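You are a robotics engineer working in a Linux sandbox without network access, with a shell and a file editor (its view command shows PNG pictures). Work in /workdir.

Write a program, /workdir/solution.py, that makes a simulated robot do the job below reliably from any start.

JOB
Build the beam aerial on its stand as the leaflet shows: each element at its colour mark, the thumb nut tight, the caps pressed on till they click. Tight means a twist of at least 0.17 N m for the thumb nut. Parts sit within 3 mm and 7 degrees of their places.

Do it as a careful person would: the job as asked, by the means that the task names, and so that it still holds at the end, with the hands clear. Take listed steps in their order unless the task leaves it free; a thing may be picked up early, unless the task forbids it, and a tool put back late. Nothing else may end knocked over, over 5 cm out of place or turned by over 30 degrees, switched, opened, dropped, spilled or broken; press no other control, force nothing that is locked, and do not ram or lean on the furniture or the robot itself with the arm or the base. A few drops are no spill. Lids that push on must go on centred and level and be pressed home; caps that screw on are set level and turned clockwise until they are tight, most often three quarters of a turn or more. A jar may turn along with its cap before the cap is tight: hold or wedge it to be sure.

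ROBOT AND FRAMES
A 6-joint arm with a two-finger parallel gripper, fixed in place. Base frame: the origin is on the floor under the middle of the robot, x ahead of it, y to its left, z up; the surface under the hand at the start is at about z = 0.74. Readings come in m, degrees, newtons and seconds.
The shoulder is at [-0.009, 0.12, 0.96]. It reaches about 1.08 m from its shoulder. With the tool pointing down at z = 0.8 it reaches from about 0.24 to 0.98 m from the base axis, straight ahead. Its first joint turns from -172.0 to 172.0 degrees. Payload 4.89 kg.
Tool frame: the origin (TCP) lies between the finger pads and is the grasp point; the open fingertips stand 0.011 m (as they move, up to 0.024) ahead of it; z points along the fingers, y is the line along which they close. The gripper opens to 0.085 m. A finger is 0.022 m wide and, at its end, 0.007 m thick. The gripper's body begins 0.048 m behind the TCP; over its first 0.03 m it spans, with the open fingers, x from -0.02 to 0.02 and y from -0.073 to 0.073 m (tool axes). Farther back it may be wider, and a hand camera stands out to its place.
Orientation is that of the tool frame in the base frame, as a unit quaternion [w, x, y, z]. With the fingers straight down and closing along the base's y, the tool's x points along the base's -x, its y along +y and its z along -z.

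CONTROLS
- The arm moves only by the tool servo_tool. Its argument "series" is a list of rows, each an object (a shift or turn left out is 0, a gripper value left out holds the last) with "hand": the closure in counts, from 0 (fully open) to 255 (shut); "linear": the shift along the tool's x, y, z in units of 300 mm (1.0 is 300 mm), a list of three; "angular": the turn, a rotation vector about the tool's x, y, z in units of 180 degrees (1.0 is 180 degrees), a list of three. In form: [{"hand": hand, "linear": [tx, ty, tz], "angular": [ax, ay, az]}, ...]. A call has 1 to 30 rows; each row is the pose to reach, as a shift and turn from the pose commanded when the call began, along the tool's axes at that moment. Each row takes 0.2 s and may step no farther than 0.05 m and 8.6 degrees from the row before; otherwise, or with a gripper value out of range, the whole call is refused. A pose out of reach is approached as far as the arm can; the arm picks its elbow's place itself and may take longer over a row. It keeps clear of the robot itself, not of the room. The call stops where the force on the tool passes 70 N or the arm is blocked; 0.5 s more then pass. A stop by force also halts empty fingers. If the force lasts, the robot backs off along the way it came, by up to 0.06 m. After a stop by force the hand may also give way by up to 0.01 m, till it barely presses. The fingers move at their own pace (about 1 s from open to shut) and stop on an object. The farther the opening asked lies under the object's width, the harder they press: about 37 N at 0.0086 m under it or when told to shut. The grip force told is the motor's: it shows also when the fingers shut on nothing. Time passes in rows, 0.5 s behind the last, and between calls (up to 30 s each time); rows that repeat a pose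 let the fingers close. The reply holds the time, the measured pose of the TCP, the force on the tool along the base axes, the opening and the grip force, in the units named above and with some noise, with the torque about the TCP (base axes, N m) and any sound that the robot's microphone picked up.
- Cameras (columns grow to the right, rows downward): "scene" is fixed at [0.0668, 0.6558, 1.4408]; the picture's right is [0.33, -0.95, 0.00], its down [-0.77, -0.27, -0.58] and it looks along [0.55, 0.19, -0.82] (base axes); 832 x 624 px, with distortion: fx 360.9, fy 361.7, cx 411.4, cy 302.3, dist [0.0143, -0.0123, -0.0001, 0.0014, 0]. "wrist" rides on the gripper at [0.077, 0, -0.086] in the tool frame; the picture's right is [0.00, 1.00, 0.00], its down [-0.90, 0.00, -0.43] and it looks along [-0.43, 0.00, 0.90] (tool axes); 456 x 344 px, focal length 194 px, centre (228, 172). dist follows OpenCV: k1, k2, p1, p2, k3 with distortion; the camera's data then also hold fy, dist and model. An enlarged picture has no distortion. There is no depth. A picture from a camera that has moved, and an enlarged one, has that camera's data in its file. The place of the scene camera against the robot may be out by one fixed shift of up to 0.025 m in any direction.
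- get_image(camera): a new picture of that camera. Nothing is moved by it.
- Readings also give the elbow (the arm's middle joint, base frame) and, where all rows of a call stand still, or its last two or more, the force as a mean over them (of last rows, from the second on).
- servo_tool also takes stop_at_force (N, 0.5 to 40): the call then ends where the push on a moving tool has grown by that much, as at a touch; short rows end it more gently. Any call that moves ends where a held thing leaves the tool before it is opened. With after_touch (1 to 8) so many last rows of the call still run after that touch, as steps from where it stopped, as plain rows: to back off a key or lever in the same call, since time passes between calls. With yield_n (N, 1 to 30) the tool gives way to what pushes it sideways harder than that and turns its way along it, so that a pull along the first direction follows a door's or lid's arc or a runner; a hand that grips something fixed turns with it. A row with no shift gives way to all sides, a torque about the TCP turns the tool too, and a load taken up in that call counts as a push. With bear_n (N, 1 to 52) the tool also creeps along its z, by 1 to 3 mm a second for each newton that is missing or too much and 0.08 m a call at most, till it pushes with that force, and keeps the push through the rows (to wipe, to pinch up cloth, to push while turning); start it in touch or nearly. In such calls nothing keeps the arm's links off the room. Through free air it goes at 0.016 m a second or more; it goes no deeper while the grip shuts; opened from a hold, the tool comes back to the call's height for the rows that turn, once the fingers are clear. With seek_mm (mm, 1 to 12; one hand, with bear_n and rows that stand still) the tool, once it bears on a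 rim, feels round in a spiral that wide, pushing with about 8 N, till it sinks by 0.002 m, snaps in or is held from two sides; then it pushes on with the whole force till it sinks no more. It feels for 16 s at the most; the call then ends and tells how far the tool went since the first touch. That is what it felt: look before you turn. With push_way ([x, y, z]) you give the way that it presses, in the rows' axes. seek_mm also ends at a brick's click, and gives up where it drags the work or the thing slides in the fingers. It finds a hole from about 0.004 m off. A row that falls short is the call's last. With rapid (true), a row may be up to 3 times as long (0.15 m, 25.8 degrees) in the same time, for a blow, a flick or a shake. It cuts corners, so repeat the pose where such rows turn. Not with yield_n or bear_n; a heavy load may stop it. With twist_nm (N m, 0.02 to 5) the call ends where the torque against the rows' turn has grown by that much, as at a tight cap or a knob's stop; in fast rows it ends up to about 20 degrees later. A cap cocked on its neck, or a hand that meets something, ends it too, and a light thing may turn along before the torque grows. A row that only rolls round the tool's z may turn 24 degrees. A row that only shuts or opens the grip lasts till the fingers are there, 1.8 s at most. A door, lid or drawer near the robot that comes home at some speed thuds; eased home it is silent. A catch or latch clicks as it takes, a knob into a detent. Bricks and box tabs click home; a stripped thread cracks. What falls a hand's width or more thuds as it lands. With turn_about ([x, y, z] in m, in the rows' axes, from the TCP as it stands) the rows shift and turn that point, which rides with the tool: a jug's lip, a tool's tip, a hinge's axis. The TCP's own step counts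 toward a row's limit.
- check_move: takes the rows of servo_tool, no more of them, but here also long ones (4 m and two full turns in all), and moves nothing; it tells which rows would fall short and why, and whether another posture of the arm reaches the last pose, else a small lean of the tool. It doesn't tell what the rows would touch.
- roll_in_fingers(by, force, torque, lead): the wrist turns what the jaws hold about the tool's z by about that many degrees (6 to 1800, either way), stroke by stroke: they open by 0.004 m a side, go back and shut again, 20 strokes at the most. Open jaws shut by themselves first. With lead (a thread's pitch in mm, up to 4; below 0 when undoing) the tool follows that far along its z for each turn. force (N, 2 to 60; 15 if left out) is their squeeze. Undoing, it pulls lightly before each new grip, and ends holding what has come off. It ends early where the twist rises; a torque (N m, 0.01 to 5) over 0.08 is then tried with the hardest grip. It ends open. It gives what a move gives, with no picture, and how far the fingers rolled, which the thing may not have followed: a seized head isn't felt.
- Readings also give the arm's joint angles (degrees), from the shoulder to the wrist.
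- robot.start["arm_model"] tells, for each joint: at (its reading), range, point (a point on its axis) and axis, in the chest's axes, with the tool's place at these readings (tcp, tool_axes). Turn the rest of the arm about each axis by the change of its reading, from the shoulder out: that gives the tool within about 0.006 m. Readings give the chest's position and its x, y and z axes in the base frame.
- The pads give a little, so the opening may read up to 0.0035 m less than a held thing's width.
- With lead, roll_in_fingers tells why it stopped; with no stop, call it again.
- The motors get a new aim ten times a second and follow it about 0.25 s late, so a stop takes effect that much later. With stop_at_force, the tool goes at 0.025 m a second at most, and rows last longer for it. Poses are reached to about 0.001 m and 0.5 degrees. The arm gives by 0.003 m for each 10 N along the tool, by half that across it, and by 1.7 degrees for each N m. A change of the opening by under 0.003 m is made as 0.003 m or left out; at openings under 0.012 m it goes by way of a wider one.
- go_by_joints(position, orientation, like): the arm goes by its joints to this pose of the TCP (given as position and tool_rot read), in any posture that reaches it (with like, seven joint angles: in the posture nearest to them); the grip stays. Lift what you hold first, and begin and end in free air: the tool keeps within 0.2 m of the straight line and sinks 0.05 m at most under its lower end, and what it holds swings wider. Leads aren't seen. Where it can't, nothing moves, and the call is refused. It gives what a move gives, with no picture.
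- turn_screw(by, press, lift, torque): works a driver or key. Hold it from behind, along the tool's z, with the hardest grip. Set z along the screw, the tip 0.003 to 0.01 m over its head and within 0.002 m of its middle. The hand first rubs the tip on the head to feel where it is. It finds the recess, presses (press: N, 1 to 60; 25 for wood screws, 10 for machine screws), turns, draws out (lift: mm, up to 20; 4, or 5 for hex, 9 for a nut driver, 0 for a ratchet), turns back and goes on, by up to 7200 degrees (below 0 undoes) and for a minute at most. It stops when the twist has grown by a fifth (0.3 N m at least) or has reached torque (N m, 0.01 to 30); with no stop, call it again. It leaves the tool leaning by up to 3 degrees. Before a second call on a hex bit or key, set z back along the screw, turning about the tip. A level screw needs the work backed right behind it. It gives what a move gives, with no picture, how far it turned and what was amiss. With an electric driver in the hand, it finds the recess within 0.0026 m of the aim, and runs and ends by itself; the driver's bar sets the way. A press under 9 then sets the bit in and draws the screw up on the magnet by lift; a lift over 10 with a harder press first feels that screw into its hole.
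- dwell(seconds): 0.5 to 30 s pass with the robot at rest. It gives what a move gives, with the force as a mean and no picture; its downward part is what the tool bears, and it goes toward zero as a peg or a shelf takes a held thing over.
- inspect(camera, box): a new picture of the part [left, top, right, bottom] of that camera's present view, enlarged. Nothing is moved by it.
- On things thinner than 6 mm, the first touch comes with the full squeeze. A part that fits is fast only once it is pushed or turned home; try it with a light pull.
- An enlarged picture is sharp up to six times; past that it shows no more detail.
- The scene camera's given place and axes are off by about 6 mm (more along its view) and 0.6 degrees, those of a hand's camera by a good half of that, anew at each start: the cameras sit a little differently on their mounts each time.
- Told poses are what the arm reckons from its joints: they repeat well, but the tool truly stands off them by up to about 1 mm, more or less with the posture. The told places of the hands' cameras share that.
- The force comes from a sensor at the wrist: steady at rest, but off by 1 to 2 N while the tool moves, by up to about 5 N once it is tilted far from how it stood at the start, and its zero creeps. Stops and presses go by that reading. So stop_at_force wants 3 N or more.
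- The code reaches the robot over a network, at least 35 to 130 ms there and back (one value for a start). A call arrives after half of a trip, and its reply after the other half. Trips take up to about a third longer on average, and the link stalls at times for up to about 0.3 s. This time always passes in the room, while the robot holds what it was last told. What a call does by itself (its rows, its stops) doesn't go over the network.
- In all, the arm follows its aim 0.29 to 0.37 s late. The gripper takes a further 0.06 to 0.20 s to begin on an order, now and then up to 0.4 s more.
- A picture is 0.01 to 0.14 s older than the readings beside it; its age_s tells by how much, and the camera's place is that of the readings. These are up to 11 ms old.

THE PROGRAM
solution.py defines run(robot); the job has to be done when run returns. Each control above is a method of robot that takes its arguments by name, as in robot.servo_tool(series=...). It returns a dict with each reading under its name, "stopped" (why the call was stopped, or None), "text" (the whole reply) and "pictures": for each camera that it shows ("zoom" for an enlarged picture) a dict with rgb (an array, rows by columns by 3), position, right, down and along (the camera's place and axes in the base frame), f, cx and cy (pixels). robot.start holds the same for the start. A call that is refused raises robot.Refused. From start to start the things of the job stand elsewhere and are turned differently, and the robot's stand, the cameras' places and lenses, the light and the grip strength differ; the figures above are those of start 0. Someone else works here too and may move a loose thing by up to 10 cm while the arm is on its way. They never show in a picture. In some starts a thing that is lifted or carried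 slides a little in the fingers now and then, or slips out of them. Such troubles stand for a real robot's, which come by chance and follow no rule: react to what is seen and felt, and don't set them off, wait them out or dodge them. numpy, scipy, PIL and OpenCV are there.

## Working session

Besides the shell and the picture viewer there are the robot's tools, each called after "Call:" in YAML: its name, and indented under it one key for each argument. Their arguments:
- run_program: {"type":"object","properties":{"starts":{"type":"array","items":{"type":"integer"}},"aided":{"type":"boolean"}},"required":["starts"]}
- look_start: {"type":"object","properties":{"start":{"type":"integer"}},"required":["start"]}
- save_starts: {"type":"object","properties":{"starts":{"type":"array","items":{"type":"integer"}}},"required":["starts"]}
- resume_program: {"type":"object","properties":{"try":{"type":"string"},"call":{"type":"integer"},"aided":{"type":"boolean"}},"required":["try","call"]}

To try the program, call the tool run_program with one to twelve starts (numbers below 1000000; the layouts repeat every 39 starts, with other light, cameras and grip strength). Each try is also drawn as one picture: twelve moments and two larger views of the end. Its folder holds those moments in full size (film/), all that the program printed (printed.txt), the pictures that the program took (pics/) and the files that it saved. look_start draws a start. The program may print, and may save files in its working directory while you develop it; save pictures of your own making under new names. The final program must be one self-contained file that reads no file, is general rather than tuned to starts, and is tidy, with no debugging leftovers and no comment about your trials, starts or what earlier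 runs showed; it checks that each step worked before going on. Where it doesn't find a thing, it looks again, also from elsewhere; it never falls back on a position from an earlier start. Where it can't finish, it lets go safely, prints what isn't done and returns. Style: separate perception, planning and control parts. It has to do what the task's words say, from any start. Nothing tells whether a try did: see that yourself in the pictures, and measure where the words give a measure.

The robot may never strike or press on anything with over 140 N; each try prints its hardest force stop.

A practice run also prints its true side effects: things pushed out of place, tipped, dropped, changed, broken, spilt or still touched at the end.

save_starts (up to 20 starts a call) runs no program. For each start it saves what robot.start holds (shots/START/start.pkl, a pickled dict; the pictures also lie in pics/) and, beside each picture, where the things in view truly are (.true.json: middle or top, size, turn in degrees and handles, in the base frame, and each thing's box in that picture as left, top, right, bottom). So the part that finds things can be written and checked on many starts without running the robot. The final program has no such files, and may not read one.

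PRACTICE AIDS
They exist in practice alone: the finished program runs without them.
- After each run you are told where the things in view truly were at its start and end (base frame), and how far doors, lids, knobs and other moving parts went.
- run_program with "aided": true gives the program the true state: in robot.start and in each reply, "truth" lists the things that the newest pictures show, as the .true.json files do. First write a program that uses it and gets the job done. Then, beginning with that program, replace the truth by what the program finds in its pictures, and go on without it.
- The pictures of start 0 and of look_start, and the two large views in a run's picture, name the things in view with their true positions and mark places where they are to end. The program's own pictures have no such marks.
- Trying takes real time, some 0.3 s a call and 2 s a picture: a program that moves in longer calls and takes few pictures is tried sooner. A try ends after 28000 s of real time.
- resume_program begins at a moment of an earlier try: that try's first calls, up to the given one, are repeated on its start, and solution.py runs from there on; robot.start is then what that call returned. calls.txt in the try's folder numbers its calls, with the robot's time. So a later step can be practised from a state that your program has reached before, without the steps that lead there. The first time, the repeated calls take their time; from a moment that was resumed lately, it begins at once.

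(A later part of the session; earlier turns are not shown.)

```bash
cd /workdir/w; cat src/e_planning.py src/f_control.py
```

```text
# =============================================================================
# Planning: reach, clearance, grasps and paths
# =============================================================================

class Boxes:
    """A set of boxes, each with its own pose and half sides."""

    def __init__(self, frames, halves):
        self.frames, self.halves = np.reshape(frames, (-1, 4, 4)), np.reshape(halves, (-1, 3))

    @classmethod
    def round(cls, solids, margin=0.0):
        low, high = (np.array([end(solid.corners, axis=0) for solid in solids]) for end in (np.min, np.max))
        return cls([pose(middle) for middle in (low + high) / 2], (high - low) / 2 + margin)

    @classmethod
    def bar(cls, start, end, side, radius):
        along = unit(end - start)
        return cls(pose((start + end) / 2, np.c_[along, side, np.cross(along, side)]),
                   (np.linalg.norm(end - start) / 2 + radius, radius, radius))

    @classmethod
    def join(cls, sets):
        return cls(np.concatenate([boxes.frames for boxes in sets]), np.concatenate([boxes.halves for boxes in sets]))

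    def at(self, where):
        return Boxes(where @ self.frames, self.halves)

    def gap(self, other, enough=0.02):
        """The least distance between the two sets (never overrated), up to `enough`."""
        apart = other.frames[None, :, :3, 3] - self.frames[:, None, :3, 3]
        outside = np.abs(np.einsum("ijk,jkl->ijl", apart, other.frames[:, :3, :3])) - other.halves
        mine, theirs = np.nonzero(outside.max(axis=2) < np.linalg.norm(self.halves, axis=1)[:, None] + enough)
        if not len(mine):
            return enough
        first, second = (frames[:, :3, :3].transpose(0, 2, 1) for frames in (self.frames[mine], other.frames[theirs]))
        crossed = np.cross(first[:, :, None], second[:, None]).reshape(-1, 9, 3)
        axes = unit(np.concatenate([first, second, crossed], axis=1))
        gaps = np.abs(axes @ apart[mine, theirs, :, None])
        for sides, halves in ((first, self.halves[mine]), (second, other.halves[theirs])):
            gaps -= np.abs(axes @ sides.transpose(0, 2, 1)) @ halves[:, :, None]
        gaps[np.linalg.norm(axes, axis=2) < 0.5] = -1.0
        return min(enough, float(gaps.max(axis=1).min()))


@functools.lru_cache(maxsize=None)
def shape_boxes(shape):
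    return Boxes.round(shape.solids)


@functools.lru_cache(maxsize=None)
def hand_boxes(opening):
    return Boxes.round(fingers(opening) + HAND_BODY)


class Kinematics:
    """The arm's build, read from the robot's own model, and its posture for a pose of the tool."""

    def __init__(self, start):
        model = start["arm_model"]
        points = np.array(model["point"]) + start["chest position"]
        axes = np.array(model["axis"])
        self.base = points[0]
        self.upper_arm = np.linalg.norm(np.cross(points[3] - points[1], axes[1]))
        self.forearm = np.linalg.norm(np.cross(points[4] - points[3], axes[1]))
        self.side_step = (points[5] - points[0]) @ axes[1]
        self.wrist_link = abs((points[6] - points[5]) @ axes[5])
        self.hand_length = (np.array(model["tcp"]) + start["chest position"] - points[5]) @ axes[6]
        self.roll_limit = model["range"][6][1] - 4

    def wrist(self, position, axis):
        """The wrist's centre, the elbow's axis and the way from the wrist back along its last link."""
        centre = position - self.hand_length * axis
        slant = np.arcsin(min(1.0, self.side_step / flat_distance(centre, self.base)))
        left = heading(bearing(centre - self.base) - np.degrees(slant) + 90)
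        return centre, left, unit(np.cross(left, axis))

    def roll(self, tool):
        """The last joint's angle; at zero the camera is on the robot's side of the hand."""
        back = self.wrist(place(tool), tool[:3, 2])[2]
        return float(np.degrees(np.arctan2(np.cross(back, tool[:3, 0]) @ tool[:3, 2], back @ tool[:3, 0])))

    def tool(self, position, axis, roll):
        back = self.wrist(position, axis)[2]
        return pose(position, np.c_[back, np.cross(axis, back), axis]) @ turn(Z, roll)

    def links(self, tool):
        """Boxes round the wrist and the forearm, or None where the arm can't take this pose."""
        centre, left, back = self.wrist(place(tool), tool[:3, 2])
        bend = centre + self.wrist_link * back
        end = bend - self.side_step * left
        span = np.linalg.norm(end - self.base)
        if not 0.2 < span < self.upper_arm + self.forearm - 0.012 or abs(self.roll(tool)) > self.roll_limit:
            return None
        outward = (end - self.base) / span
        along = (span ** 2 + self.upper_arm ** 2 - self.forearm ** 2) / (2 * span)
        elbow = self.base + along * outward + np.sqrt(self.upper_arm ** 2 - along ** 2) * np.cross(outward, left)
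        if (elbow - self.base) @ np.cross(left, Z) < -0.09:
            return None     # leaning back, the upper arm would meet the robot's body
        return Boxes.join([Boxes.bar(centre, bend, left, 0.05), Boxes.bar(bend, end, back, 0.05),
                           Boxes.bar(end, elbow, left, 0.055)])

    def swung(self, tool, degrees):
        """This pose, carried round the first joint."""
        return pose(self.base) @ turn(Z, degrees) @ pose(-self.base) @ tool

    def between(self, start, end):
        """Poses from one to the other in short steps, round the base and within the last joint's range."""
        sweep = wrap(bearing(place(end) - self.base) - bearing(place(start) - self.base))
        distance, end = np.linalg.norm(place(end) - place(start)), self.swung(end, -sweep)
        ends = [np.r_[place(tool), tool[:3, 2], self.roll(tool)] for tool in (start, end)]
        turning = abs(sweep) + abs(ends[1][6] - ends[0][6]) + 60 * np.linalg.norm(ends[1][3:6] - ends[0][3:6])
        count = int(max(distance / 0.03, turning / 6)) + 1
        mixes = [(t, (1 - t) * ends[0] + t * ends[1]) for t in np.arange(1, count + 1) / count]
        return [self.swung(self.tool(mix[:3], unit(mix[3:6]), mix[6]), t * sweep) for t, mix in mixes]

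    def drawn_in(self, tool, distance, height):
        """This pose, at another height and so much nearer to the robot."""
        position = place(tool) - distance * heading(bearing(place(tool) - self.base))
        return self.tool(np.r_[position[:2], height], tool[:3, 2], self.roll(tool))

    def looking_at(self, point, camera, distance, roll, lean):
        """The tool's pose that has this point in the middle of the picture; it leans outward by `lean`."""
        axis = np.sin(np.radians(lean)) * heading(bearing(point - self.base)) - np.cos(np.radians(lean)) * Z
        tool = self.tool(point, axis, roll)
        return pose(point - apply(tool @ camera, distance * Z)) @ tool


STAND_OFF = 0.045       # the hand stops this far from a part before it takes it
SPARE = 10              # millimetres that the jaws open beyond a part's width


@dataclass
class Grasp:
    """A way to take a part. `tool` is the hand's pose in the part's frame, `twin` turns that frame."""
    tool: np.ndarray
    width: float
    opening: float
    twin: float = 0.0
    cost: float = 0.0


def grasp_of(grip, lean, skew=0.0):
    """The grasp that leans about the line along which the pads close, that line being `skew` off."""
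    across = heading(grip.across + skew)
    upright = pose((grip.along * MM, 0, grip.floor * MM), np.c_[np.cross(across, -Z), across, -Z])
    side = 11 * MM * np.sign(lean)
    corner = -side * np.cos(np.radians(lean)) * (1 - abs(lean) / 60)
    tool = upright @ shift(corner) @ turn(Y, lean) @ shift(side, 0, -fingertips(grip.width) * MM)
    span = (grip.width + 22 * abs(np.sin(np.radians(skew)))) / np.cos(np.radians(skew))
    return Grasp(tool, grip.width, round(span + SPARE), cost=abs(lean) / 8 + abs(skew) / 3 + abs(grip.along) / 25)


class Planner:
    """Finds grasps and paths that keep clear of all that the scene holds."""

    def __init__(self, kinematics, scene):
        self.kinematics, self.scene = kinematics, scene
        self.furniture = []

    def note_furniture(self):
        """Takes from the table's map the wall behind the table and whatever is bulky on it."""
        top, halves = self.scene.map.top()
        sides = [(top @ turn(Z, 90 * k) @ shift(halves[k % 2] + 0.11), halves[k % 2]) for k in range(4)]
        wall, _ = min(sides, key=lambda side: (side[1] > halves.min(), -flat_distance(place(side[0]), self.kinematics.base)))
        self.furniture = [Boxes(wall, (0.1, 2.0, 2.0))]
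        self.furniture += [Boxes(where, (*(halves + 0.015), 0.14)) for where, halves in self.scene.map.bulky()]

    def obstacles(self, without=None, extra=()):
        table = Boxes(shift(z=self.scene.level - 0.5), (3.0, 3.0, 0.5))
        paper = [Boxes.round(shape.solids, 0.008).at(where) for shape, where in self.scene.paper()]
        things = [shape_boxes(shape).at(where) for shape, where in [*self.scene.things(without), *extra]]
        return Boxes.join([table, *paper, *self.furniture, *things])

    def clearance(self, tool, opening, obstacles, load=None):
        """How clear the arm, the hand and a load (boxes in the tool's frame) are; -1 out of reach."""
        links = self.kinematics.links(tool)
        if links is None:
            return -1.0
        carried = [load.at(tool)] if load else []
        return Boxes.join([links, hand_boxes(round(opening)).at(tool), *carried]).gap(obstacles)

    def path(self, start, goal, opening, obstacles, load=None):
        """Poses that lead up from the start, across and down to the goal, or None."""
        arm = self.kinematics

        def leg(first, second, margin):
            poses = arm.between(first, second)
            return poses if all(self.clearance(p, opening, obstacles, load) >= margin for p in poses) else None

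        def climb(end, height):
            margin = min(0.01, self.clearance(end, opening, obstacles, load) - 0.002)
            ups = (arm.drawn_in(end, distance, height) for distance in (0, 0.02, 0.05, 0.1, 0.18))
            return next((up for up in ups if leg(end, up, margin) and arm.links(up)), None)

        if self.clearance(goal, opening, obstacles, load) < 0.002:
            return None
        for rise in (0, 0.03, 0.07, 0.12, 0.2, 0.3):
            height = max(start[2, 3], goal[2, 3]) + rise
            up, over = climb(start, height), climb(goal, height)
            if up is None or over is None:
                continue
            for distance in (0, 0.1, 0.2):
                stops = [up, arm.drawn_in(up, distance, height), arm.drawn_in(over, distance, height), over]
                if all(leg(first, second, 0.01) for first, second in zip(stops, stops[1:])):
                    stops = [start, *stops, goal]
                    return [p for first, second in zip(stops, stops[1:]) if not np.allclose(first, second, atol=1e-4)
                            for p in arm.between(first, second)] or [goal]
        return None

    def strain(self, tool, clearance):
        """What speaks against a pose: little room, and the last joint near its end."""
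        return 2.0 * max(0.0, 1 - clearance / 0.008) + (self.kinematics.roll(tool) / 150) ** 2

    def picking(self, part, grasp, obstacles):
        """This grasp on the best of the part's twin poses, or None."""
        load = shape_boxes(part.kind.shape).at(inverse(grasp.tool))
        if hand_boxes(grasp.opening).gap(load) < 0.002:
            return None
        options = []
        for twin in part.kind.twins:
            tool = part.pose @ turn(Z, twin) @ grasp.tool
            room = self.clearance(tool, grasp.opening, obstacles)
            if room < 0.0025:
                continue
            others = [self.clearance(tool @ shift(z=-STAND_OFF * t), grasp.opening, obstacles) for t in (0.5, 1)]
            others += [self.clearance(shift(z=STAND_OFF * t) @ tool, grasp.width, obstacles, load) for t in (0.4, 1)]
            if min(others) >= 0.0025:
                options.append(replace(grasp, twin=twin, cost=grasp.cost + self.strain(tool, min(others))))
        return min(options, key=lambda option: option.cost, default=None)

    def placing(self, kind, tool_on_part, opening, seat, obstacles):
        """The best twin of a seat for a part that is held like this, and its cost; or None."""
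        options = []
        for twin in kind.twins:
            tool = seat @ turn(Z, twin) @ tool_on_part
            room = [self.clearance(shift(z=height) @ tool, opening, obstacles) for height in (kind.drop, 0.03, 0.06)]
            if min(room) >= 0.0005:
                options.append((seat @ turn(Z, twin), self.strain(tool, min(room[1:]))))
        return min(options, key=lambda option: option[1], default=None)

    def direct(self, part, seat, extra=()):
        """The best grasp with which a part goes from where it lies to its seat, or None."""
        obstacles, options = self.obstacles(part, extra), []
        for grip, lean in itertools.product(part.kind.grips, (0,) if part.kind is NUT else (0, -12, 12)):
            grasp = self.picking(part, grasp_of(grip, lean), obstacles)
            if grasp and (placed := self.placing(part.kind, grasp.tool, grasp.opening, seat, obstacles)):
                options.append(replace(grasp, cost=grasp.cost + placed[1]))
        return min(options, key=lambda option: option.cost, default=None)

    def grasps(self, part, extra=()):
        """All the grasps that get a part off the table, the best first."""
        obstacles = self.obstacles(part, extra)
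        skews = (0, -20, 20, -40, 40) if part.kind in ELEMENTS.values() else (0,)
        options = [self.picking(part, grasp_of(grip, lean, skew), obstacles)
                   for grip, lean, skew in itertools.product(part.kind.grips, range(-48, 49, 12), skews)]
        return sorted(filter(None, options), key=lambda option: option.cost)

    def parking(self, part, tool_on_part, opening, extra=()):
        """A free pose on the table, in easy reach, where a part that is held like this can be left."""
        obstacles = self.obstacles(part, extra)
        raised = Boxes(obstacles.frames[1:], obstacles.halves[1:])
        column = Boxes(pose((part.kind.shape.low + part.kind.shape.high) / 2),
                       (part.kind.shape.high - part.kind.shape.low) / 2 + (0.03, 0.03, 0.12))
        spots = self.scene.map.spots()
        radii = np.linalg.norm((spots - self.kinematics.base)[:, :2], axis=1)
        costs = np.linalg.norm(spots - place(part.pose), axis=1) + 4 * np.maximum(np.abs(radii - 0.66) - 0.14, 0)
        for spot in spots[np.argsort(costs)][:400]:
            for swing in (0, 180, 30, -30, 150, -150, 90, -90):
                degrees = bearing(spot - self.kinematics.base) + 180 + swing - bearing(tool_on_part[:3, 0])
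                where = pose(spot) @ turn(Z, degrees)
                if column.at(where).gap(raised) > 0 and all(
                        self.clearance(shift(z=height) @ where @ tool_on_part, opening, raised) > 0.012
                        for height in (0, STAND_OFF)) and self.clearance(where @ tool_on_part, opening, obstacles) > 0:
                    return where
        return None


# =============================================================================
# Control: the arm and the jaws
# =============================================================================

class Setback(Exception):
    """A step went wrong in a way that another try may mend."""


class Arm:
    """Moves the tool through poses of the base frame, and keeps the latest readings."""
    COUNTS, OPENINGS = (255, 225, 200, 170, 128, 0), (0, 9.9, 18.0, 27.9, 41.8, 85.3)

    def __init__(self, robot):
        self.robot = robot
        self.note(robot.start)
        self.aim = self.tool

    def note(self, reply):
        self.reply = reply
        self.tool = pose(reply["position"], Rotation.from_quat(np.roll(reply["tool_rot"], -1)).as_matrix())
        self.opening = reply["opening"]
        self.force = np.array(reply["ft_force"])

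    def follow(self, poses, jaws=None, **options):
        """Goes through poses that lie close together. Tells whether it got there without a stop."""
        steps = []
        for start, end in zip([self.aim, *poses], poses):
            step = inverse(start) @ end
            count = int(max(np.linalg.norm(place(step)) / 0.045, angle_of(step) / 8)) + 1
            steps += [blend(start, end, (k + 1) / count) for k in range(count)]
        for first in range(0, len(steps), 30):
            moves = [inverse(self.aim) @ step for step in steps[first:first + 30]]
            rows = [{"linear": (place(move) / 0.3).tolist(), "angular": (rotation_vector(move) / np.pi).tolist()}
                    for move in moves]
            if jaws is not None:
                rows[0]["hand"] = round(float(np.interp(jaws, self.OPENINGS, self.COUNTS)))
            self.note(self.robot.servo_tool(series=rows, **options))
            self.aim = steps[first:first + 30][-1]
            if self.reply["stopped"]:
                self.aim = self.tool
                return False
        return True

    def travel(self, poses):
        """Goes through free air and comes to rest at the last pose."""
        if not self.follow([*poses, poses[-1], poses[-1]]):
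            raise Setback(f"the arm was stopped on its way: {self.reply['stopped']}")
        if np.linalg.norm(place(self.tool) - place(self.aim)) > 1.5 * MM:
            self.trim(self.aim, 1.0 * MM)

    def trim(self, goal, tolerance=0.45 * MM):
        """Makes small moves until the readings show the tool at the goal."""
        for _ in range(6):
            error = inverse(self.tool) @ goal
            if np.linalg.norm(place(error)) < tolerance and angle_of(error) < 0.4:
                break
            if np.linalg.norm(self.force) > 12:
                self.aim = self.tool
                raise Setback("the hand is pressing on something")
            self.aim = self.tool
            self.follow([goal] * 3)
        self.aim = goal

    def feel(self, goal, force):
        """Goes slowly and straight toward the goal. Tells whether it touched something before."""
        count = int(np.linalg.norm(place(goal) - place(self.aim)) / (2 * MM)) + 1
        return not self.follow([blend(self.aim, goal, (k + 1) / count) for k in range(count)], stop_at_force=force)

    def rise(self, height):
        self.travel([shift(z=height * k / 3) @ self.aim for k in (1, 2, 3)])

    def set_jaws(self, opening):
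        """Opens or shuts the jaws to so many millimetres; at zero they grip as hard as they can."""
        self.follow([self.aim] * 3, jaws=opening)

    def roll(self, **options):
        self.note(self.robot.roll_in_fingers(**options))
        self.aim = self.tool
```

```bash
cd /workdir/w; cat src/g_job.py hooks.py build.sh dev.py ed.py; ls; ls ../runs ../start0 ../start0/pics
```

```text
# =============================================================================
# The job
# =============================================================================

TABLE_GUESS = 0.74
OVERVIEW = (0.55, 0.48, 22)     # radius, height over the table and outward lean of the tool
NEAR_VIEW = (0.72, 0.38, -5)
STATIONS = [(0, NEAR_VIEW), (-28, NEAR_VIEW), (-30, OVERVIEW), (30, OVERVIEW), (28, NEAR_VIEW)]
MORE_STATIONS = [(14, (0.8, 0.33, 5)), (-14, (0.8, 0.33, 5)), (-40, (0.78, 0.33, 5)), (-45, (0.55, 0.38, -10)),
                 (0, (0.55, 0.3, 10)), (45, (0.55, 0.38, -10)), (40, (0.78, 0.33, 5))]
CALIBRATION_VIEWS = [(0.22, 0, 0), (0.22, -65, 0), (0.22, -130, 0), (0.25, -90, 28), (0.25, 0, 25), (0.25, 90, 28),
                     (0.22, 130, 0), (0.22, 65, 0), (0.24, 0, -25), (0.35, 0, 0)]     # distance, roll, lean


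class GiveUp(Exception):
    """The job can't be finished."""


class Job:
    def __init__(self, robot):
        self.arm = Arm(robot)
        self.camera = Camera(robot, self.arm)
        self.kinematics = Kinematics(robot.start)
        self.scene = self.planner = None

    # ---- getting about ----

    def station(self, azimuth, view, level):
        radius, height, lean = view
        position = np.r_[(self.kinematics.base + radius * heading(azimuth))[:2], level + height]
        return self.kinematics.tool(position, apply(turn(Z, azimuth) @ turn(Y, -lean), -Z), 0)

    def way_to(self, goal, held=None):
        load = shape_boxes(held.kind.shape).at(held.in_hand) if held else None
        return self.planner.path(self.arm.aim, goal, self.arm.opening / MM, self.planner.obstacles(held), load)

    def go(self, goal, held=None):
        path = self.way_to(goal, held)
        if path is None:
            raise Setback("there is no clear way")
        self.arm.travel(path)

    # ---- looking round ----

    def overlook(self, azimuth):
        """Goes to the high view of the table, by a way that passes over everything on it."""
        above = self.station(bearing(place(self.arm.aim) - self.kinematics.base), OVERVIEW, TABLE_GUESS)
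        self.arm.travel(self.kinematics.between(self.arm.aim, above)
                        + self.kinematics.between(above, self.station(azimuth, OVERVIEW, TABLE_GUESS)))

    def find_workplace(self):
        """Finds the stand and the leaflet, and calibrates the camera on the stand."""
        start = bearing(place(self.arm.tool) - self.kinematics.base)
        self.arm.set_jaws(85)
        for swing in (0, 35, -35, 70, -70, 105, -105):
            self.overlook(np.clip(start + swing, -140, 140))
            if (stand := find_stand(self.camera, TABLE_GUESS)) is not None:
                break
        else:
            raise GiveUp("the stand isn't to be seen")
        self.azimuth = bearing(place(stand) - self.kinematics.base)
        self.overlook(self.azimuth)
        self.take_stock(stand)
        shots = []
        for distance, roll, lean in CALIBRATION_VIEWS:
            goal = self.kinematics.looking_at(place(stand) + 0.05 * Z, self.camera.mounting.on_tool, distance, roll, lean)
            if path := self.way_to(goal):
                self.arm.travel(path + [goal] * 3)
                shots.append((self.arm.tool, self.camera.enlarge(apply(stand, STAND.box_corners()), 0.012)))
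        self.camera.mounting, stand, support = calibrate(shots, stand, self.arm.opening)
        trace("calibrated", len(shots), place(stand), bearing(stand[:3, 0]), support, self.camera.mounting.drift,
              place(self.camera.mounting.correction), self.camera.mounting.lens)
        if support < BORNE_OUT or len(shots) < 5:
            raise Setback("the stand doesn't show clearly")
        self.go(self.station(self.azimuth, OVERVIEW, self.scene.level))
        self.take_stock(stand)

    def take_stock(self, stand):
        view = self.camera.whole()
        self.scene = Scene(stand, find_leaflet(view, stand))
        self.planner = Planner(self.kinematics, self.scene)
        self.scene.map.read(view, view.silhouette(self.scene.things() + self.scene.paper()))
        trace("leaflet", view=view, items=self.scene.paper()[:1] + self.scene.things())

    def survey(self, stations, wanted=None):
        """Scans the table from these stations; with `wanted`, only till no part of that kind is missing."""
        self.arm.set_jaws(85)
        for swing, view in stations:
            if wanted and wanted not in self.scene.missing():
                return
            if path := self.way_to(self.station(self.azimuth + swing, view, self.scene.level)):
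                self.arm.travel(path)
                scan(self.camera, self.scene)

    def prepare(self):
        self.find_workplace()
        self.survey(STATIONS)
        for kind in self.scene.missing():
            self.survey(MORE_STATIONS, kind)
        self.planner.note_furniture()


    # ---- taking and leaving parts ----

    def look_again(self, part, reach=0.008, swing=6):
        """Measures a loose part from near by. One that isn't there any more is struck from the scene."""
        view = self.camera.close_up(part.kind.shape, part.pose, reach + 0.004, 0.07)
        sight = Sight(view, part.kind.shape, self.scene.near(part.pose, 0.2, part))
        where, support = locate(sight, part.pose, reach, 0 if part.kind.twins is ROUND else swing)
        trace("look", part.kind.name, (place(where) - place(part.pose)) / MM, angle_of(inverse(where) @ part.pose), support,
              view=view, items=[(part.kind.shape, where, sight.screens)])
        if support < BORNE_OUT:
            self.scene.parts.remove(part)
            raise Setback(f"the {part.kind.name} isn't where it was")
        part.pose = where

    def take(self, part, choose):
        """Picks a part up with the grasp that `choose` gives for the scene as it is; None if it gives none."""
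        for _ in range(4):
            if (grasp := choose()) is None:
                return None
            planned = part.pose
            on_part = turn(Z, grasp.twin) @ grasp.tool
            trace("grasp", part.kind.name, grasp.width, grasp.opening, grasp.cost, (planned @ on_part)[:3, 2],
                  self.kinematics.roll(planned @ on_part))
            self.arm.set_jaws(grasp.opening)
            self.go(planned @ on_part @ shift(z=-STAND_OFF))
            self.look_again(part)
            change = inverse(planned) @ part.pose
            if np.linalg.norm(place(change)) < 2 * MM and angle_of(change) < 2:
                break
        else:
            raise Setback(f"the {part.kind.name} doesn't lie still")
        tool = part.pose @ on_part
        self.arm.travel([tool @ shift(z=-0.025)])
        self.arm.trim(self.arm.aim, 0.7 * MM)
        if self.arm.feel(tool, 6):
            self.arm.travel([tool @ shift(z=-STAND_OFF)])
            raise Setback(f"the fingers met something on their way to the {part.kind.name}")
        self.arm.set_jaws(0)
        part.in_hand = inverse(grasp.tool)
        self.arm.rise(STAND_OFF)
        self.check_hold(part)
        return grasp

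    def check_hold(self, part):
        """Measures how a part sits between the pads."""
        view = self.camera.close_up(part.kind.shape, self.arm.tool @ part.in_hand, 0.01, 0.06)
        found, support = locate_in_hand(Sight(view, part.kind.shape), part.in_hand, 4 * MM, 4)
        change = inverse(part.in_hand) @ found
        trace("hold", part.kind.name, (place(found) - place(part.in_hand)) / MM, np.degrees(rotation_vector(found @ inverse(part.in_hand))), support,
              self.arm.opening, view=view, items=[(part.kind.shape, view.tool @ found)])
        part.in_hand = found

    # ---- building ----

    def seat(self, pin, height):
        boom = self.scene.boom()
        return (boom.pose if boom else self.scene.stand @ shift(z=BOOM_SEAT * MM)) @ shift(pin * MM, 0, (height - BOOM_SEAT) * MM)

    def sight_seat(self, part, seat):
        """Measures, from over it, where the stand or the boom on it is now."""
        boom = self.scene.boom()
        shape, where = (BOOM.shape, boom.pose) if boom else (STAND, self.scene.stand)
        picture = self.camera.enlarge(apply(seat, [(x, y, 0) for x in (-0.05, 0.05) for y in (-0.03, 0.03)]), 0.005)
        view = View(picture, self.camera.mounting, self.arm.opening)
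        screens = [(other.kind.shape, other.pose) for other in self.scene.parts if other.mounted and other is not boom]
        sight = Sight(view, shape, screens + [(part.kind.shape, view.tool @ part.in_hand)])
        found, support = locate(sight, where, 3 * MM, 1.0, 0.7 * MM)
        move = found @ inverse(where)
        trace("seat", (place(move @ seat) - place(seat)) / MM, np.degrees(rotation_vector(move))[2], support, view=view, items=[(shape, found, sight.screens)])
        if not boom:
            self.scene.stand = found
        for other in self.scene.parts:
            if other.mounted:
                other.pose = move @ other.pose
        return move @ seat

    def mount(self, kind, pin, height):
        part = min(self.scene.loose(kind), key=lambda p: flat_distance(place(p.pose), self.kinematics.base))
        grasp = self.take(part, lambda: self.planner.direct(part, self.seat(pin, height)))
        if grasp is None:
            trace("no direct grasp", kind.name)
            return
        seat, _ = self.planner.placing(kind, inverse(part.in_hand), grasp.opening, self.seat(pin, height), self.planner.obstacles(part))
        hover = (PIN_TOP + 13 - height) * MM
        self.go(shift(z=hover) @ seat @ inverse(part.in_hand), part)
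        self.check_hold(part)
        seat = self.sight_seat(part, seat)
        tool = seat @ inverse(part.in_hand)
        entry = ((STUD_TOP if pin == 0 else PIN_TOP) - height + 3) * MM
        self.arm.travel([shift(z=entry) @ tool])
        self.arm.trim(self.arm.aim)
        trace("trimmed", (place(self.arm.tool) - place(self.arm.aim)) / MM)
        touched = self.arm.feel(shift(z=-2 * MM if kind not in ELEMENTS.values() else 4 * MM) @ tool, 6)
        trace("down", kind.name, touched, (place(self.arm.tool) - place(tool)) / MM, self.arm.force)
        if kind is NUT:
            for _ in range(4):
                self.arm.roll(by=1800, force=25, torque=0.25, lead=1.0)
                trace("rolled", (place(self.arm.tool) - place(tool)) / MM, self.arm.reply["stopped"])
                if self.arm.reply["stopped"]:
                    break
        if kind is CAP:
            for force in (10, 20):
                touched = self.arm.feel(shift(z=-4 * MM) @ tool, force)
                trace("pressed", kind.name, touched, (place(self.arm.tool) - place(tool)) / MM, self.arm.force)
        self.arm.set_jaws(grasp.opening)
        part.pose, part.mounted, part.in_hand = seat, True, None
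        self.arm.rise(STAND_OFF)
        view = self.camera.close_up(kind.shape, seat, 0.015, 0.06)
        sight = Sight(view, kind.shape, self.scene.near(seat, 0.1, part))
        found, support = locate(sight, seat, 2 * MM, 0 if kind.twins is ROUND else 2, 3 * MM)
        trace("mounted", kind.name, (place(found) - place(seat)) / MM, support, view=view, items=[(kind.shape, found, sight.screens)])


def run(robot):
    job = Job(robot)
    job.prepare()
    trace("scene", scene=job.scene, planner=job.planner, mounting=job.camera.mounting)
    steps = [(BOOM, 0, BOOM_SEAT), (NUT, 0, BOOM_TOP)] + [(SADDLE, pin, SADDLE_SEAT) for pin in PINS]
    steps += [(kind, pin, ELEMENT_SEAT) for pin, kind in zip(PINS, ELEMENTS.values())] + [(CAP, pin, CAP_SEAT) for pin in PINS]
    for step in steps:
        try:
            job.mount(*step)
        except Setback as s:
            trace("SETBACK", s)
            if step[0] in (BOOM, NUT):
                return


# ---- development only ----
import pickle as _pickle, time as _time, traceback as _tb
np.set_printoptions(suppress=True, precision=4, linewidth=200)
_log = None; _count = [0]; _calls = []; _views = {}; _last = {"opening": 0.085}
def _overlay(v, items):
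    im = cv2.resize(v.rgb[:, :, ::-1], None, fx=1.5, fy=1.5, interpolation=cv2.INTER_CUBIC)
    for it in items:
        shape, T = it[:2]
        s = Sight(v, shape, list(it[2]) if len(it) > 2 else []); C = inverse(v.pose) @ T
        pts, tg, n, tr = s.match(C, 2)
        if not len(pts): continue
        px = v.pixels(apply(C, pts)); m = np.abs(((px - tg) * n).sum(1))
        for u, ok in zip(px, (tr > 0.3) & (m < 1.3)):
            cv2.circle(im, tuple(np.round((u + 0.5) * 1.5 - 0.5).astype(int).tolist()), 0, (0, 255, 0) if ok else (0, 0, 255), -1)
    return im
def trace(*words, view=None, items=(), scene=None, planner=None, mounting=None):
    text = " ".join(f"{w:.3f}" if isinstance(w, float) else str(w) for w in words)
    if view is not None:
        _count[0] += 1
        im = _overlay(view, items); cv2.putText(im, f"{_count[0]} " + text[:70], (4, 16), 0, 0.5, (0, 255, 255), 1)
        _views[_count[0]] = dict(words=text, png=cv2.imencode(".png", view.rgb)[1], geo={k: getattr(view, k) for k in ("focal", "centre", "size", "pose", "tool")}, opening=_last["opening"], truth=_calls[-1][2].get("truth"), poses=[it[1] for it in items], call=len(_calls) - 1)
        cv2.imwrite(f"t{_count[0]:03d}.jpg", im); text += f" <t{_count[0]:03d}>"
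    if scene is not None:
        _pickle.dump(dict(stand=scene.stand, leaflet=scene.leaflet, parts=[(p.kind.name, p.pose, p.mounted) for p in scene.parts], seen=scene.map.seen, bare=scene.map.bare, points=scene.map.points[0, 0], furniture=[(b.frames, b.halves) for b in planner.furniture], mounting=mounting and vars(mounting)), open(words[0] + ".pkl", "wb"))
        text += " missing " + str([k.name for k in scene.missing()]) + f" n={len(scene.parts)}"
    if _log: _log.write(text + "\n"); _log.flush()
class _Recorder:
    def __init__(s, robot): s.r = robot; s.start = robot.start; s.Refused = robot.Refused; _calls.append(("start", {}, robot.start))
    def __getattr__(s, name):
        def call(**kw):
            r = getattr(s.r, name)(**kw); _calls.append((name, kw, {k: v for k, v in r.items() if k != "pictures"})); _last["opening"] = r.get("opening", _last["opening"])
            if name not in ("inspect", "get_image"):
                known = ("time_s", "position", "tool_rot", "ft_", "opening", "grip_force", "joint", "elbow", "chest")
                rest = " | ".join(l for l in r["text"].splitlines() if l.strip() and not l.startswith(known + ("mean force",)))
                o = {k: v for k, v in kw.items() if k != "series"}
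                hand = kw.get("series", [{}])[0].get("hand", "")
                if o or rest or hand != "" or r["stopped"]:
                    _log.write(f"   #{len(_calls)-1} t={r['time_s']} {name} {len(kw.get('series', []))} {o} h={hand} p={r['position']} f={r['ft_force']} tq={r['ft_torque']} op={r['opening']} g={r['grip_force']} {rest[:400]}\n")
            return r
        return call
_run = run
def run(robot):
    global _log
    _log = open("log.txt", "w"); t = _time.time()
    try: _run(_Recorder(robot))
    except Exception: _log.write(_tb.format_exc()); print(_tb.format_exc()[-600:])
    finally:
        _log.write(f"real {_time.time()-t:.0f}s cpu {_time.process_time():.0f}s calls {len(_calls)}\n"); _log.flush()
        _pickle.dump(_calls, open("calls.pkl", "wb")); _pickle.dump(_views, open("views.pkl", "wb"))
#!/bin/sh
cd /workdir; cat w/src/[a-z]_*.py w/hooks.py $1 > solution.py; python -m py_compile solution.py && wc -l solution.py
import glob,pickle,sys,time
def trace(*a,**k): pass
for f in sorted(glob.glob('/workdir/w/src/[a-z]_*.py')): exec(compile(open(f).read(),f,'exec'))
np.set_printoptions(suppress=True,precision=4,linewidth=170)
def load(run,name='shots.pkl'): return pickle.load(open(f'/workdir/runs/{run}/{name}','rb'))
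def tile(ims,n,name='/workdir/w/v.png'):
    ims=list(ims)
    while len(ims)%n: ims.append(np.zeros_like(ims[0]))
    cv2.imwrite(name,np.vstack([np.hstack(ims[i:i+n]) for i in range(0,len(ims),n)]))
def overlay(v,items,sc=1):
    im=cv2.resize(v.rgb[:,:,::-1],None,fx=sc,fy=sc,interpolation=cv2.INTER_CUBIC)
    for it in items:
        shape,T=it[:2]
        s=Sight(v,shape,list(it[2]) if len(it)>2 else []); C=inverse(v.pose)@T
        pts,tg,n,tr=s.match(C,2); px=v.pixels(apply(C,pts)); m=np.abs(((px-tg)*n).sum(1))
        for u,ok in zip(px,(tr>0.3)&(m<1.3)): cv2.circle(im,tuple(np.round((u+0.5)*sc-0.5).astype(int).tolist()),0 if sc==1 else 1,(0,255,0) if ok else (0,0,255),-1)
    return im
def views(run):
    out=load(run,'views.pkl')
    for d in out.values():
        v=View.__new__(View); vars(v).update(d['geo']); v.rgb=cv2.imdecode(d['png'],1); v._slopes={}
        v.hand=[(s,v.tool) for s in fingers(round(d['opening']/MM))+HAND_BODY[:2]]; d['view']=v
    return out
KINDS={'aerial boom':BOOM,'thumb nut':NUT,'element saddle':SADDLE,'keeper cap':CAP,**{k.name:k for k in KIT}}
def truth(c,i,name): return [t for t in c[i][2].get('truth',[]) if name in t['name']]
def sub(name,old,new,count=1):
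    p=f'/workdir/w/src/{name}.py'; s=open(p).read()
    assert old in s,(name,old[:60])
    assert count!=1 or s.count(old)==1,(name,'many',old[:60])
    open(p,'w').write(s.replace(old,new))
def span(name,start,end,new):
    p=f'/workdir/w/src/{name}.py'; s=open(p).read()
    assert s.count(start)==1,(name,s.count(start),start)
    i=s.index(start); j=s.index(end,i+1) if end else len(s)
    open(p,'w').write(s[:i]+new+s[j:])
def add(name,new):
    open(f'/workdir/w/src/{name}.py','a').write(new)
allth.pkl
base.py
bench.py
build.sh
calls.py
corr.pkl
dev.py
dims.py
dims2.py
ed.py
exp_drop.py
fit0.py
hooks.py
lay.png
lay.py
m0.png
m16.png
m24.png
m32.png
m8.png
mont.py
o1.png
o2.png
ortho.py
showshots.py
slides.py
src
src_old1
stand.pkl
t1.py
t10.py
t11.py
t12.py
t2.py
t3.py
t4.py
t5.py
t6.py
t7.py
t8.py
t9.py
tt.py
v.png
v2.png
../runs:
003_start0
004_start0
005_start5
006_start5
007_start0
007_start39
007_start78
008_start1
008_start15
008_start22
008_start3
009_start1
009_start22
010_start0
011_start2
011_start39
011_start78
012_start78
013_start117
013_start39
014_start1
014_start4

../start0:
pics

../start0/pics:
000_scene.json
000_scene.png
000_wrist.json
000_wrist.png
```

View /workdir/start0/pics/000_scene.png

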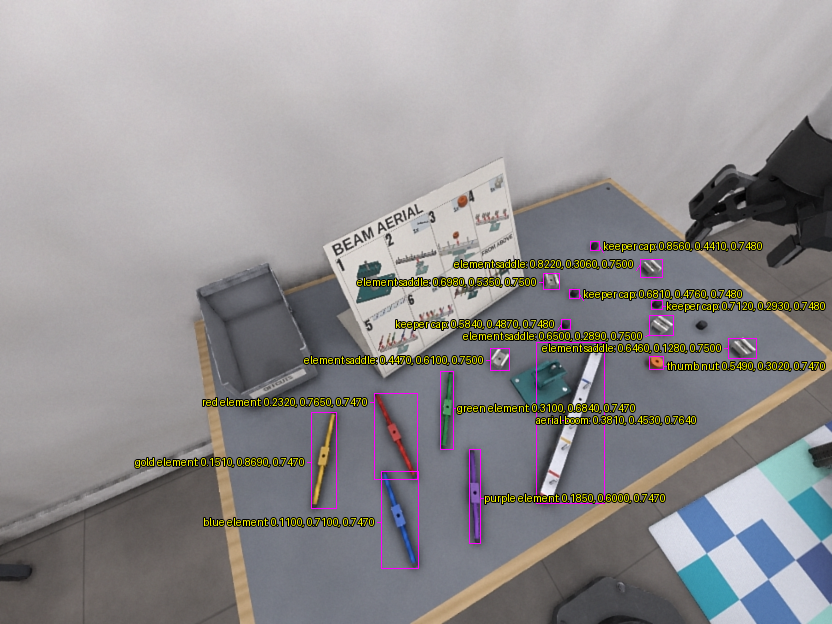

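```bash
cd /workdir; cat runs/013_start39/log.txt | cut -c1-260 | head -90; ls runs/013_start39 | head -20; cat w/exp_drop.py; cat w/tt.py
```

```text
   #1 t=1.3 servo_tool 3 {} h=1 p=[0.5383, 0.1589, 1.0979] f=[0.0, 0.0, 0.0] tq=[0.01, -0.01, -0.01] op=0.0853 g=0.0 
leaflet <t001>
calibrated 10 [0.4204 0.5202 0.7406] -45.091 0.742 [ 0.0013  0.0017 -0.0011] [ 0.0001 -0.0009  0.0096] 0.998
leaflet <t002>
   #32 t=63.4 servo_tool 3 {} h=1 p=[0.3727, 0.4521, 1.2253] f=[0.0, 1.0, -0.5] tq=[-0.08, 0.01, -0.04] op=0.0853 g=0.0 
recognise boom [0.3866 0.4517 0.7406] 0.870 <t003>
recognise red element [0.231  0.7656 0.7406] 0.950 <t004>
recognise gold element [0.15   0.8704 0.7406] 0.930 <t005>
recognise green element [0.3096 0.685  0.7406] 0.890 <t006>
recognise blue element [0.1086 0.7115 0.7406] 0.850 <t007>
recognise purple element [0.1833 0.6002 0.7406] 0.740 <t008>
recognise thumb nut [0.5479 0.3019 0.7406] 0.780 <t009>
recognise saddle [0.6972 0.5345 0.7406] 0.870 <t010>
recognise saddle [0.6491 0.2886 0.7406] 0.900 <t011>
recognise saddle [0.8208 0.3051 0.7406] 0.880 <t012>
recognise saddle [0.4464 0.6104 0.7406] 0.740 <t013>
recognise saddle [0.6492 0.2886 0.7406] 0.880 <t014>
recognise saddle [0.6447 0.1281 0.7406] 0.820 <t015>
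recognise cap [0.2823 0.9673 0.7406] 0.150 <t016>
recognise cap [0.6814 0.2009 0.7406] 0.840 <t017>
recognise cap [0.7105 0.2924 0.7406] 0.760 <t018>
recognise cap [0.8558 0.4406 0.7406] 0.760 <t019>
recognise cap [0.6799 0.4761 0.7406] 0.610 <t020>
recognise cap [0.6453 0.1415 0.7406] 0.170 <t021>
recognise cap [0.5828 0.4872 0.7406] 0.590 <t022>
recognise cap [0.6417 0.3017 0.7406] 0.310 <t023>
recognise saddle [0.6451 0.1288 0.7406] 0.860 <t024>
scene missing [] n=17
grasp boom 20 30 2.315 [ 0.2033 -0.0436 -0.9781] 57.065
   #65 t=91.2 servo_tool 3 {} h=164 p=[0.1436, 0.715, 1.1206] f=[-0.2, -0.3, 0.0] tq=[0.04, -0.03, 0.02] op=0.0304 g=0.1 
look boom [0.909  0.335  0.0516] 0.055 0.901 <t025>
   #69 t=102.9 servo_tool 13 {'stop_at_force': 6} h= p=[0.3778, 0.4542, 0.7768] f=[-0.4, 0.8, 0.1] tq=[-0.11, -0.07, 0.0] op=0.0304 g=0.0 
   #70 t=104.6 servo_tool 3 {} h=255 p=[0.3777, 0.4542, 0.7756] f=[0.2, 0.9, 0.5] tq=[-0.18, -0.06, -0.11] op=0.0199 g=36.3 
hold boom [ 0.1022  0.0708 -0.238 ] [0.0084 0.0716 0.017 ] 0.797 0.020 <t026>
hold boom [-0.0244 -0.0217 -0.0316] [ 0.0025 -0.0402  0.0001] 0.893 0.020 <t027>
seat [ 0.0845 -0.0146 -0.0685] 0.020 0.893 <t028>
trimmed [-0.2722  0.0455  0.088 ]
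   #78 t=117.2 servo_tool 17 {'stop_at_force': 6} h= p=[0.414, 0.5271, 0.8396] f=[-0.1, 0.2, 0.6] tq=[-0.01, -0.09, 0.02] op=0.0199 g=36.6 stopped in row 17: the force on the tool changed by as much as was asked; the commanded pose now lies on the row's line, 
down boom True [0.4278 0.0455 0.188 ] [-0.1  0.2  0.6]
   #79 t=118.8 servo_tool 3 {} h=164 p=[0.414, 0.5271, 0.8396] f=[-0.4, 0.4, 0.0] tq=[-0.07, -0.09, 0.01] op=0.0309 g=0.0 
mounted boom [-0.0703  0.0469  0.8235] 0.903 <t029>
grasp thumb nut 23 33 0.001 [ 0.  0. -1.] 3.223
   #82 t=122.0 servo_tool 3 {} h=155 p=[0.4139, 0.5269, 0.8847] f=[-0.7, 0.0, 0.5] tq=[0.01, -0.12, 0.02] op=0.0336 g=0.0 
look thumb nut [0.821  0.5019 0.0222] 0.000 0.623 <t030>
   #89 t=138.0 servo_tool 13 {'stop_at_force': 6} h= p=[0.5489, 0.3023, 0.7676] f=[-0.9, 0.3, -0.2] tq=[-0.03, -0.14, -0.01] op=0.0336 g=0.0 
   #90 t=139.7 servo_tool 3 {} h=255 p=[0.5489, 0.3023, 0.7676] f=[-1.2, 0.1, 0.1] tq=[0.0, -0.18, 0.0] op=0.0248 g=36.9 
hold thumb nut [ 1.6516  0.0783 -2.1648] [0.0051 2.4289 0.0009] 0.808 0.025 <t031>
hold thumb nut [-0.374  -0.014   0.3973] [ 0.0073 -0.4525 -0.0004] 0.766 0.025 <t032>
seat [0.3546 0.0395 0.1175] -0.105 0.692 <t033>
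trimmed [-0.244  -0.2049  0.2546]
   #97 t=148.0 servo_tool 7 {'stop_at_force': 6} h= p=[0.4208, 0.5203, 0.8576] f=[-1.4, 0.8, 0.3] tq=[-0.03, -0.09, -0.01] op=0.0244 g=37.1 stopped in row 4: the force on the tool changed by as much as was asked; the commanded pose now lies on the row's line, 
down thumb nut True [-0.344  -0.2049  7.4546] [-1.4  0.8  0.3]
   #98 t=216.4 roll_in_fingers 0 {'by': 1800, 'force': 25, 'torque': 0.25, 'lead': 1.0} h= p=[0.4201, 0.5201, 0.8559] f=[0.0, 0.5, -0.4] tq=[-0.08, -0.03, 0.01] op=0.0363 g=0.0 fingers rolled: 1050.0 | strokes: 7
rolled [-1.044  -0.4049  5.7546] None
   #99 t=280.9 roll_in_fingers 0 {'by': 1800, 'force': 25, 'torque': 0.25, 'lead': 1.0} h= p=[0.42, 0.5202, 0.8539] f=[-1.2, 0.3, -0.5] tq=[-0.03, -0.18, 0.0] op=0.0353 g=0.1 fingers rolled: 900.0 | strokes: 6
rolled [-1.144  -0.3049  3.7546] None
   #100 t=318.5 roll_in_fingers 0 {'by': 1800, 'force': 25, 'torque': 0.25, 'lead': 1.0} h= p=[0.42, 0.5202, 0.8535] f=[-1.0, 0.8, -0.2] tq=[-0.11, -0.16, 0.0] op=0.0353 g=0.0 fingers rolled: 240.0 | strokes: 4 | stopped: the twist at the wrist rose to the tor
rolled [-1.144  -0.3049  3.3546] the twist at the wrist rose to the torque asked for
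   #101 t=319.8 servo_tool 3 {} h=155 p=[0.42, 0.5202, 0.8535] f=[-1.1, 0.8, -0.1] tq=[-0.11, -0.18, 0.01] op=0.0323 g=0.1 
mounted thumb nut [-1.0785 -0.9613  2.0028] 0.803 <t034>
grasp saddle 26 36 0.082 [ 0.  0. -1.] -41.287
   #104 t=323.2 servo_tool 3 {} h=146 p=[0.4201, 0.5201, 0.8983] f=[-1.3, 0.7, -0.7] tq=[-0.09, -0.19, 0.0] op=0.0363 g=0.1 
look saddle [1.1548 0.2729 0.1001] 0.144 0.853 <t035>
   #109 t=334.3 servo_tool 13 {'stop_at_force': 6} h= p=[0.6466, 0.1296, 0.7734] f=[-1.0, 0.5, 0.3] tq=[-0.06, -0.13, 0.01] op=0.0363 g=0.1 
   #110 t=336.2 servo_tool 3 {} h=255 p=[0.6466, 0.1296, 0.7734] f=[-1.0, -0.1, -0.4] tq=[0.01, -0.15, 0.02] op=0.026 g=37.2 
hold saddle [ 0.8268  0.0552 -0.4729] [-0.0247 -0.1867  0.0383] 0.609 0.026 <t036>
hold saddle [-0.0705  0.0055  0.0924] [0.0148 0.045  0.0218] 0.621 0.026 <t037>
seat [-0.3615 -0.3293  0.0925] -0.004 0.589 <t038>
trimmed [-0.2414  0.2145  0.1779]
   #123 t=358.1 servo_tool 21 {'stop_at_force': 6} h= p=[0.3153, 0.6272, 0.8494] f=[-1.6, -0.2, 4.5] tq=[-0.13, -0.12, 0.02] op=0.026 g=37.1 
down saddle False [-0.0414  0.3145 -0.0221] [-1.6 -0.2  4.5]
   #124 t=360.0 servo_tool 3 {} h=146 p=[0.3153, 0.6271, 0.8494] f=[-1.0, 0.1, 0.0] tq=[0.0, -0.15, 0.01] op=0.0359 g=0.0 
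mounted saddle [0.1618 0.0875 0.4379] 0.857 <t039>
grasp saddle 26 36 0.082 [ 0.  0. -1.] -42.512
   #127 t=363.2 servo_tool 3 {} h=146 p=[0.3153, 0.6272, 0.8926] f=[-1.5, 0.0, -0.3] tq=[0.0, -0.22, -0.01] op=0.0359 g=0.0 
look saddle [1.135  0.8419 0.0764] 0.043 0.884 <t040>
   #132 t=374.2 servo_tool 13 {'stop_at_force': 6} h= p=[0.65, 0.2896, 0.774] f=[-0.6, 0.5, 0.0] tq=[-0.06, -0.1, 0.02] op=0.0359 g=0.1 
   #133 t=375.9 servo_tool 3 {} h=255 p=[0.6496, 0.2896, 0.774] f=[-0.7, 0.3, 0.6] tq=[0.03, -0.11, 0.03] op=0.026 g=36.1 
hold saddle [-0.0327  0.0269  0.0225] [-0.0252  0.0897  0.0106] 0.628 0.026 <t041>
hold saddle [-0.1061 -0.0008  0.1212] [-0.0065 -0.0956 -0.0094] 0.572 0.026 <t042>
seat [-0.062   0.2023  0.1426] 0.011 0.679 <t043>
trimmed [ 0.2257 -0.1294  0.3092]
   #144 t=394.3 servo_tool 21 {'stop_at_force': 6} h= p=[0.3607, 0.5806, 0.85] f=[-0.5, 0.3, 2.4] tq=[-0.08, -0.05, 0.01] op=0.026 g=36.5 
down saddle False [ 0.3257  0.2706 -0.0908] [-0.5  0.3  2.4]
   #145 t=395.9 servo_tool 3 {} h=146 p=[0.3608, 0.5804, 0.848] f=[-1.1, 0.1, 0.6] tq=[-0.02, -0.16, 0.02] op=0.0367 g=0.0 
mounted saddle [ 0.8052 -0.4665  0.4474] 0.840 <t044>
grasp saddle 31 41 0.373 [ 0.  0. -1.] -25.943
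   #148 t=399.4 servo_tool 3 {} h=130 p=[0.3606, 0.5803, 0.8931] f=[-0.8, 0.0, -0.4] tq=[0.01, -0.12, 0.0] op=0.042 g=0.0 
look saddle [0.4585 0.1897 0.0846] 0.031 0.788 <t045>
   #152 t=407.4 servo_tool 13 {'stop_at_force': 6} h= p=[0.4473, 0.6109, 0.7682] f=[-0.8, 0.4, -0.3] tq=[-0.05, -0.11, 0.01] op=0.042 g=0.2 
calls.pkl
calls.txt
film
film.png
log.txt
pics
printed.txt
scene.pkl
solution.py
t001.jpg
t002.jpg
t003.jpg
t004.jpg
t005.jpg
t006.jpg
t007.jpg
t008.jpg
t009.jpg
t010.jpg
t011.jpg
def _run(robot):
    job = Job(robot); job.prepare(); rng = np.random.default_rng(int(abs(robot.start["position"][0]) * 1e4))
    trace("scene", scene=job.scene, planner=job.planner, mounting=job.camera.mounting)
    arm, kin = job.arm, job.kinematics
    for part in sorted(job.scene.loose(), key=lambda p: (p.kind.shape.high - p.kind.shape.low).max()):
        try:
            if flat_distance(place(part.pose), kin.base) > 0.85: continue
            if job.take(part, lambda: next(iter(job.planner.grasps(part)[:1]), None)) is None: continue
            long = (part.kind.shape.high - part.kind.shape.low).max() > 0.1
            for _ in range(30):
                tilt = turn(X, rng.choice([-1, 1]) * rng.uniform(45, 60)) if long or (part.kind is SADDLE and rng.random() < 0.3) else turn(Y, -rng.uniform(50, 80))
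                goal = shift(z=rng.uniform(-0.015, 0.06)) @ arm.aim @ tilt
                if job.way_to(goal, part): break
            job.go(goal, part); arm.set_jaws(85); job.scene.parts.remove(part); robot.dwell(seconds=2)
            job.go(kin.tool(place(arm.aim) + 0.1 * Z, -Z, 0))
        except Setback as s:
            trace("SETBACK", s); arm.set_jaws(85); arm.rise(0.05)
            if part in job.scene.parts: job.scene.parts.remove(part)
    known = {}
    for swing, view in STATIONS:
        if path := job.way_to(job.station(job.azimuth + swing, view, job.scene.level)):
            arm.travel(path); trace("station", view=job.camera.whole())
            for t in _calls[-1][2]["truth"]:
                if t["name"] not in ("leaflet", "parts bin"): known[tuple(np.round(t["centre"], 2))] = t
    job.scene.parts = []
    for t in known.values():
        size = max(t["size"]); c = np.array(t["centre"]); corners = c + np.array(list(itertools.product((-1, 1), (-1, 1), (0,)))) * (size / 2 if size > 0.1 else 0.012)
        for distance, roll, lean in ((0.38, 0, 10), (0.17, rng.uniform(-90, 90), 0), (0.17, rng.uniform(-170, 170), rng.uniform(0, 30))):
            goal = kin.looking_at(c, job.camera.mounting.on_tool, distance + (size * 0.3 if size > 0.1 else 0), roll, lean)
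            try:
                if path := job.way_to(goal):
                    arm.travel(path); v = View(job.camera.enlarge(corners, 0.015), job.camera.mounting, arm.opening)
                    trace("sample", t["name"], t["centre"], t["tilt"], t["yaw"], distance, view=v)
            except Setback as s: trace("SETBACK", s)
import sys,cv2,numpy as np
run=sys.argv[1]; ids=[]
for a in sys.argv[3:]:
    ids+= list(range(int(a.split('-')[0]),int(a.split('-')[-1])+1))
ims=[cv2.imread(f'/workdir/runs/{run}/t{i:03d}.jpg') for i in ids]; ims=[i for i in ims if i is not None]; n=int(sys.argv[2])
while len(ims)%n: ims.append(np.zeros_like(ims[0]))
im=np.vstack([np.hstack(ims[i:i+n]) for i in range(0,len(ims),n)])
if im.shape[1]>2100: im=cv2.resize(im,None,fx=2100/im.shape[1],fy=2100/im.shape[1],interpolation=cv2.INTER_AREA)
cv2.imwrite('/workdir/w/v.png',im)
```

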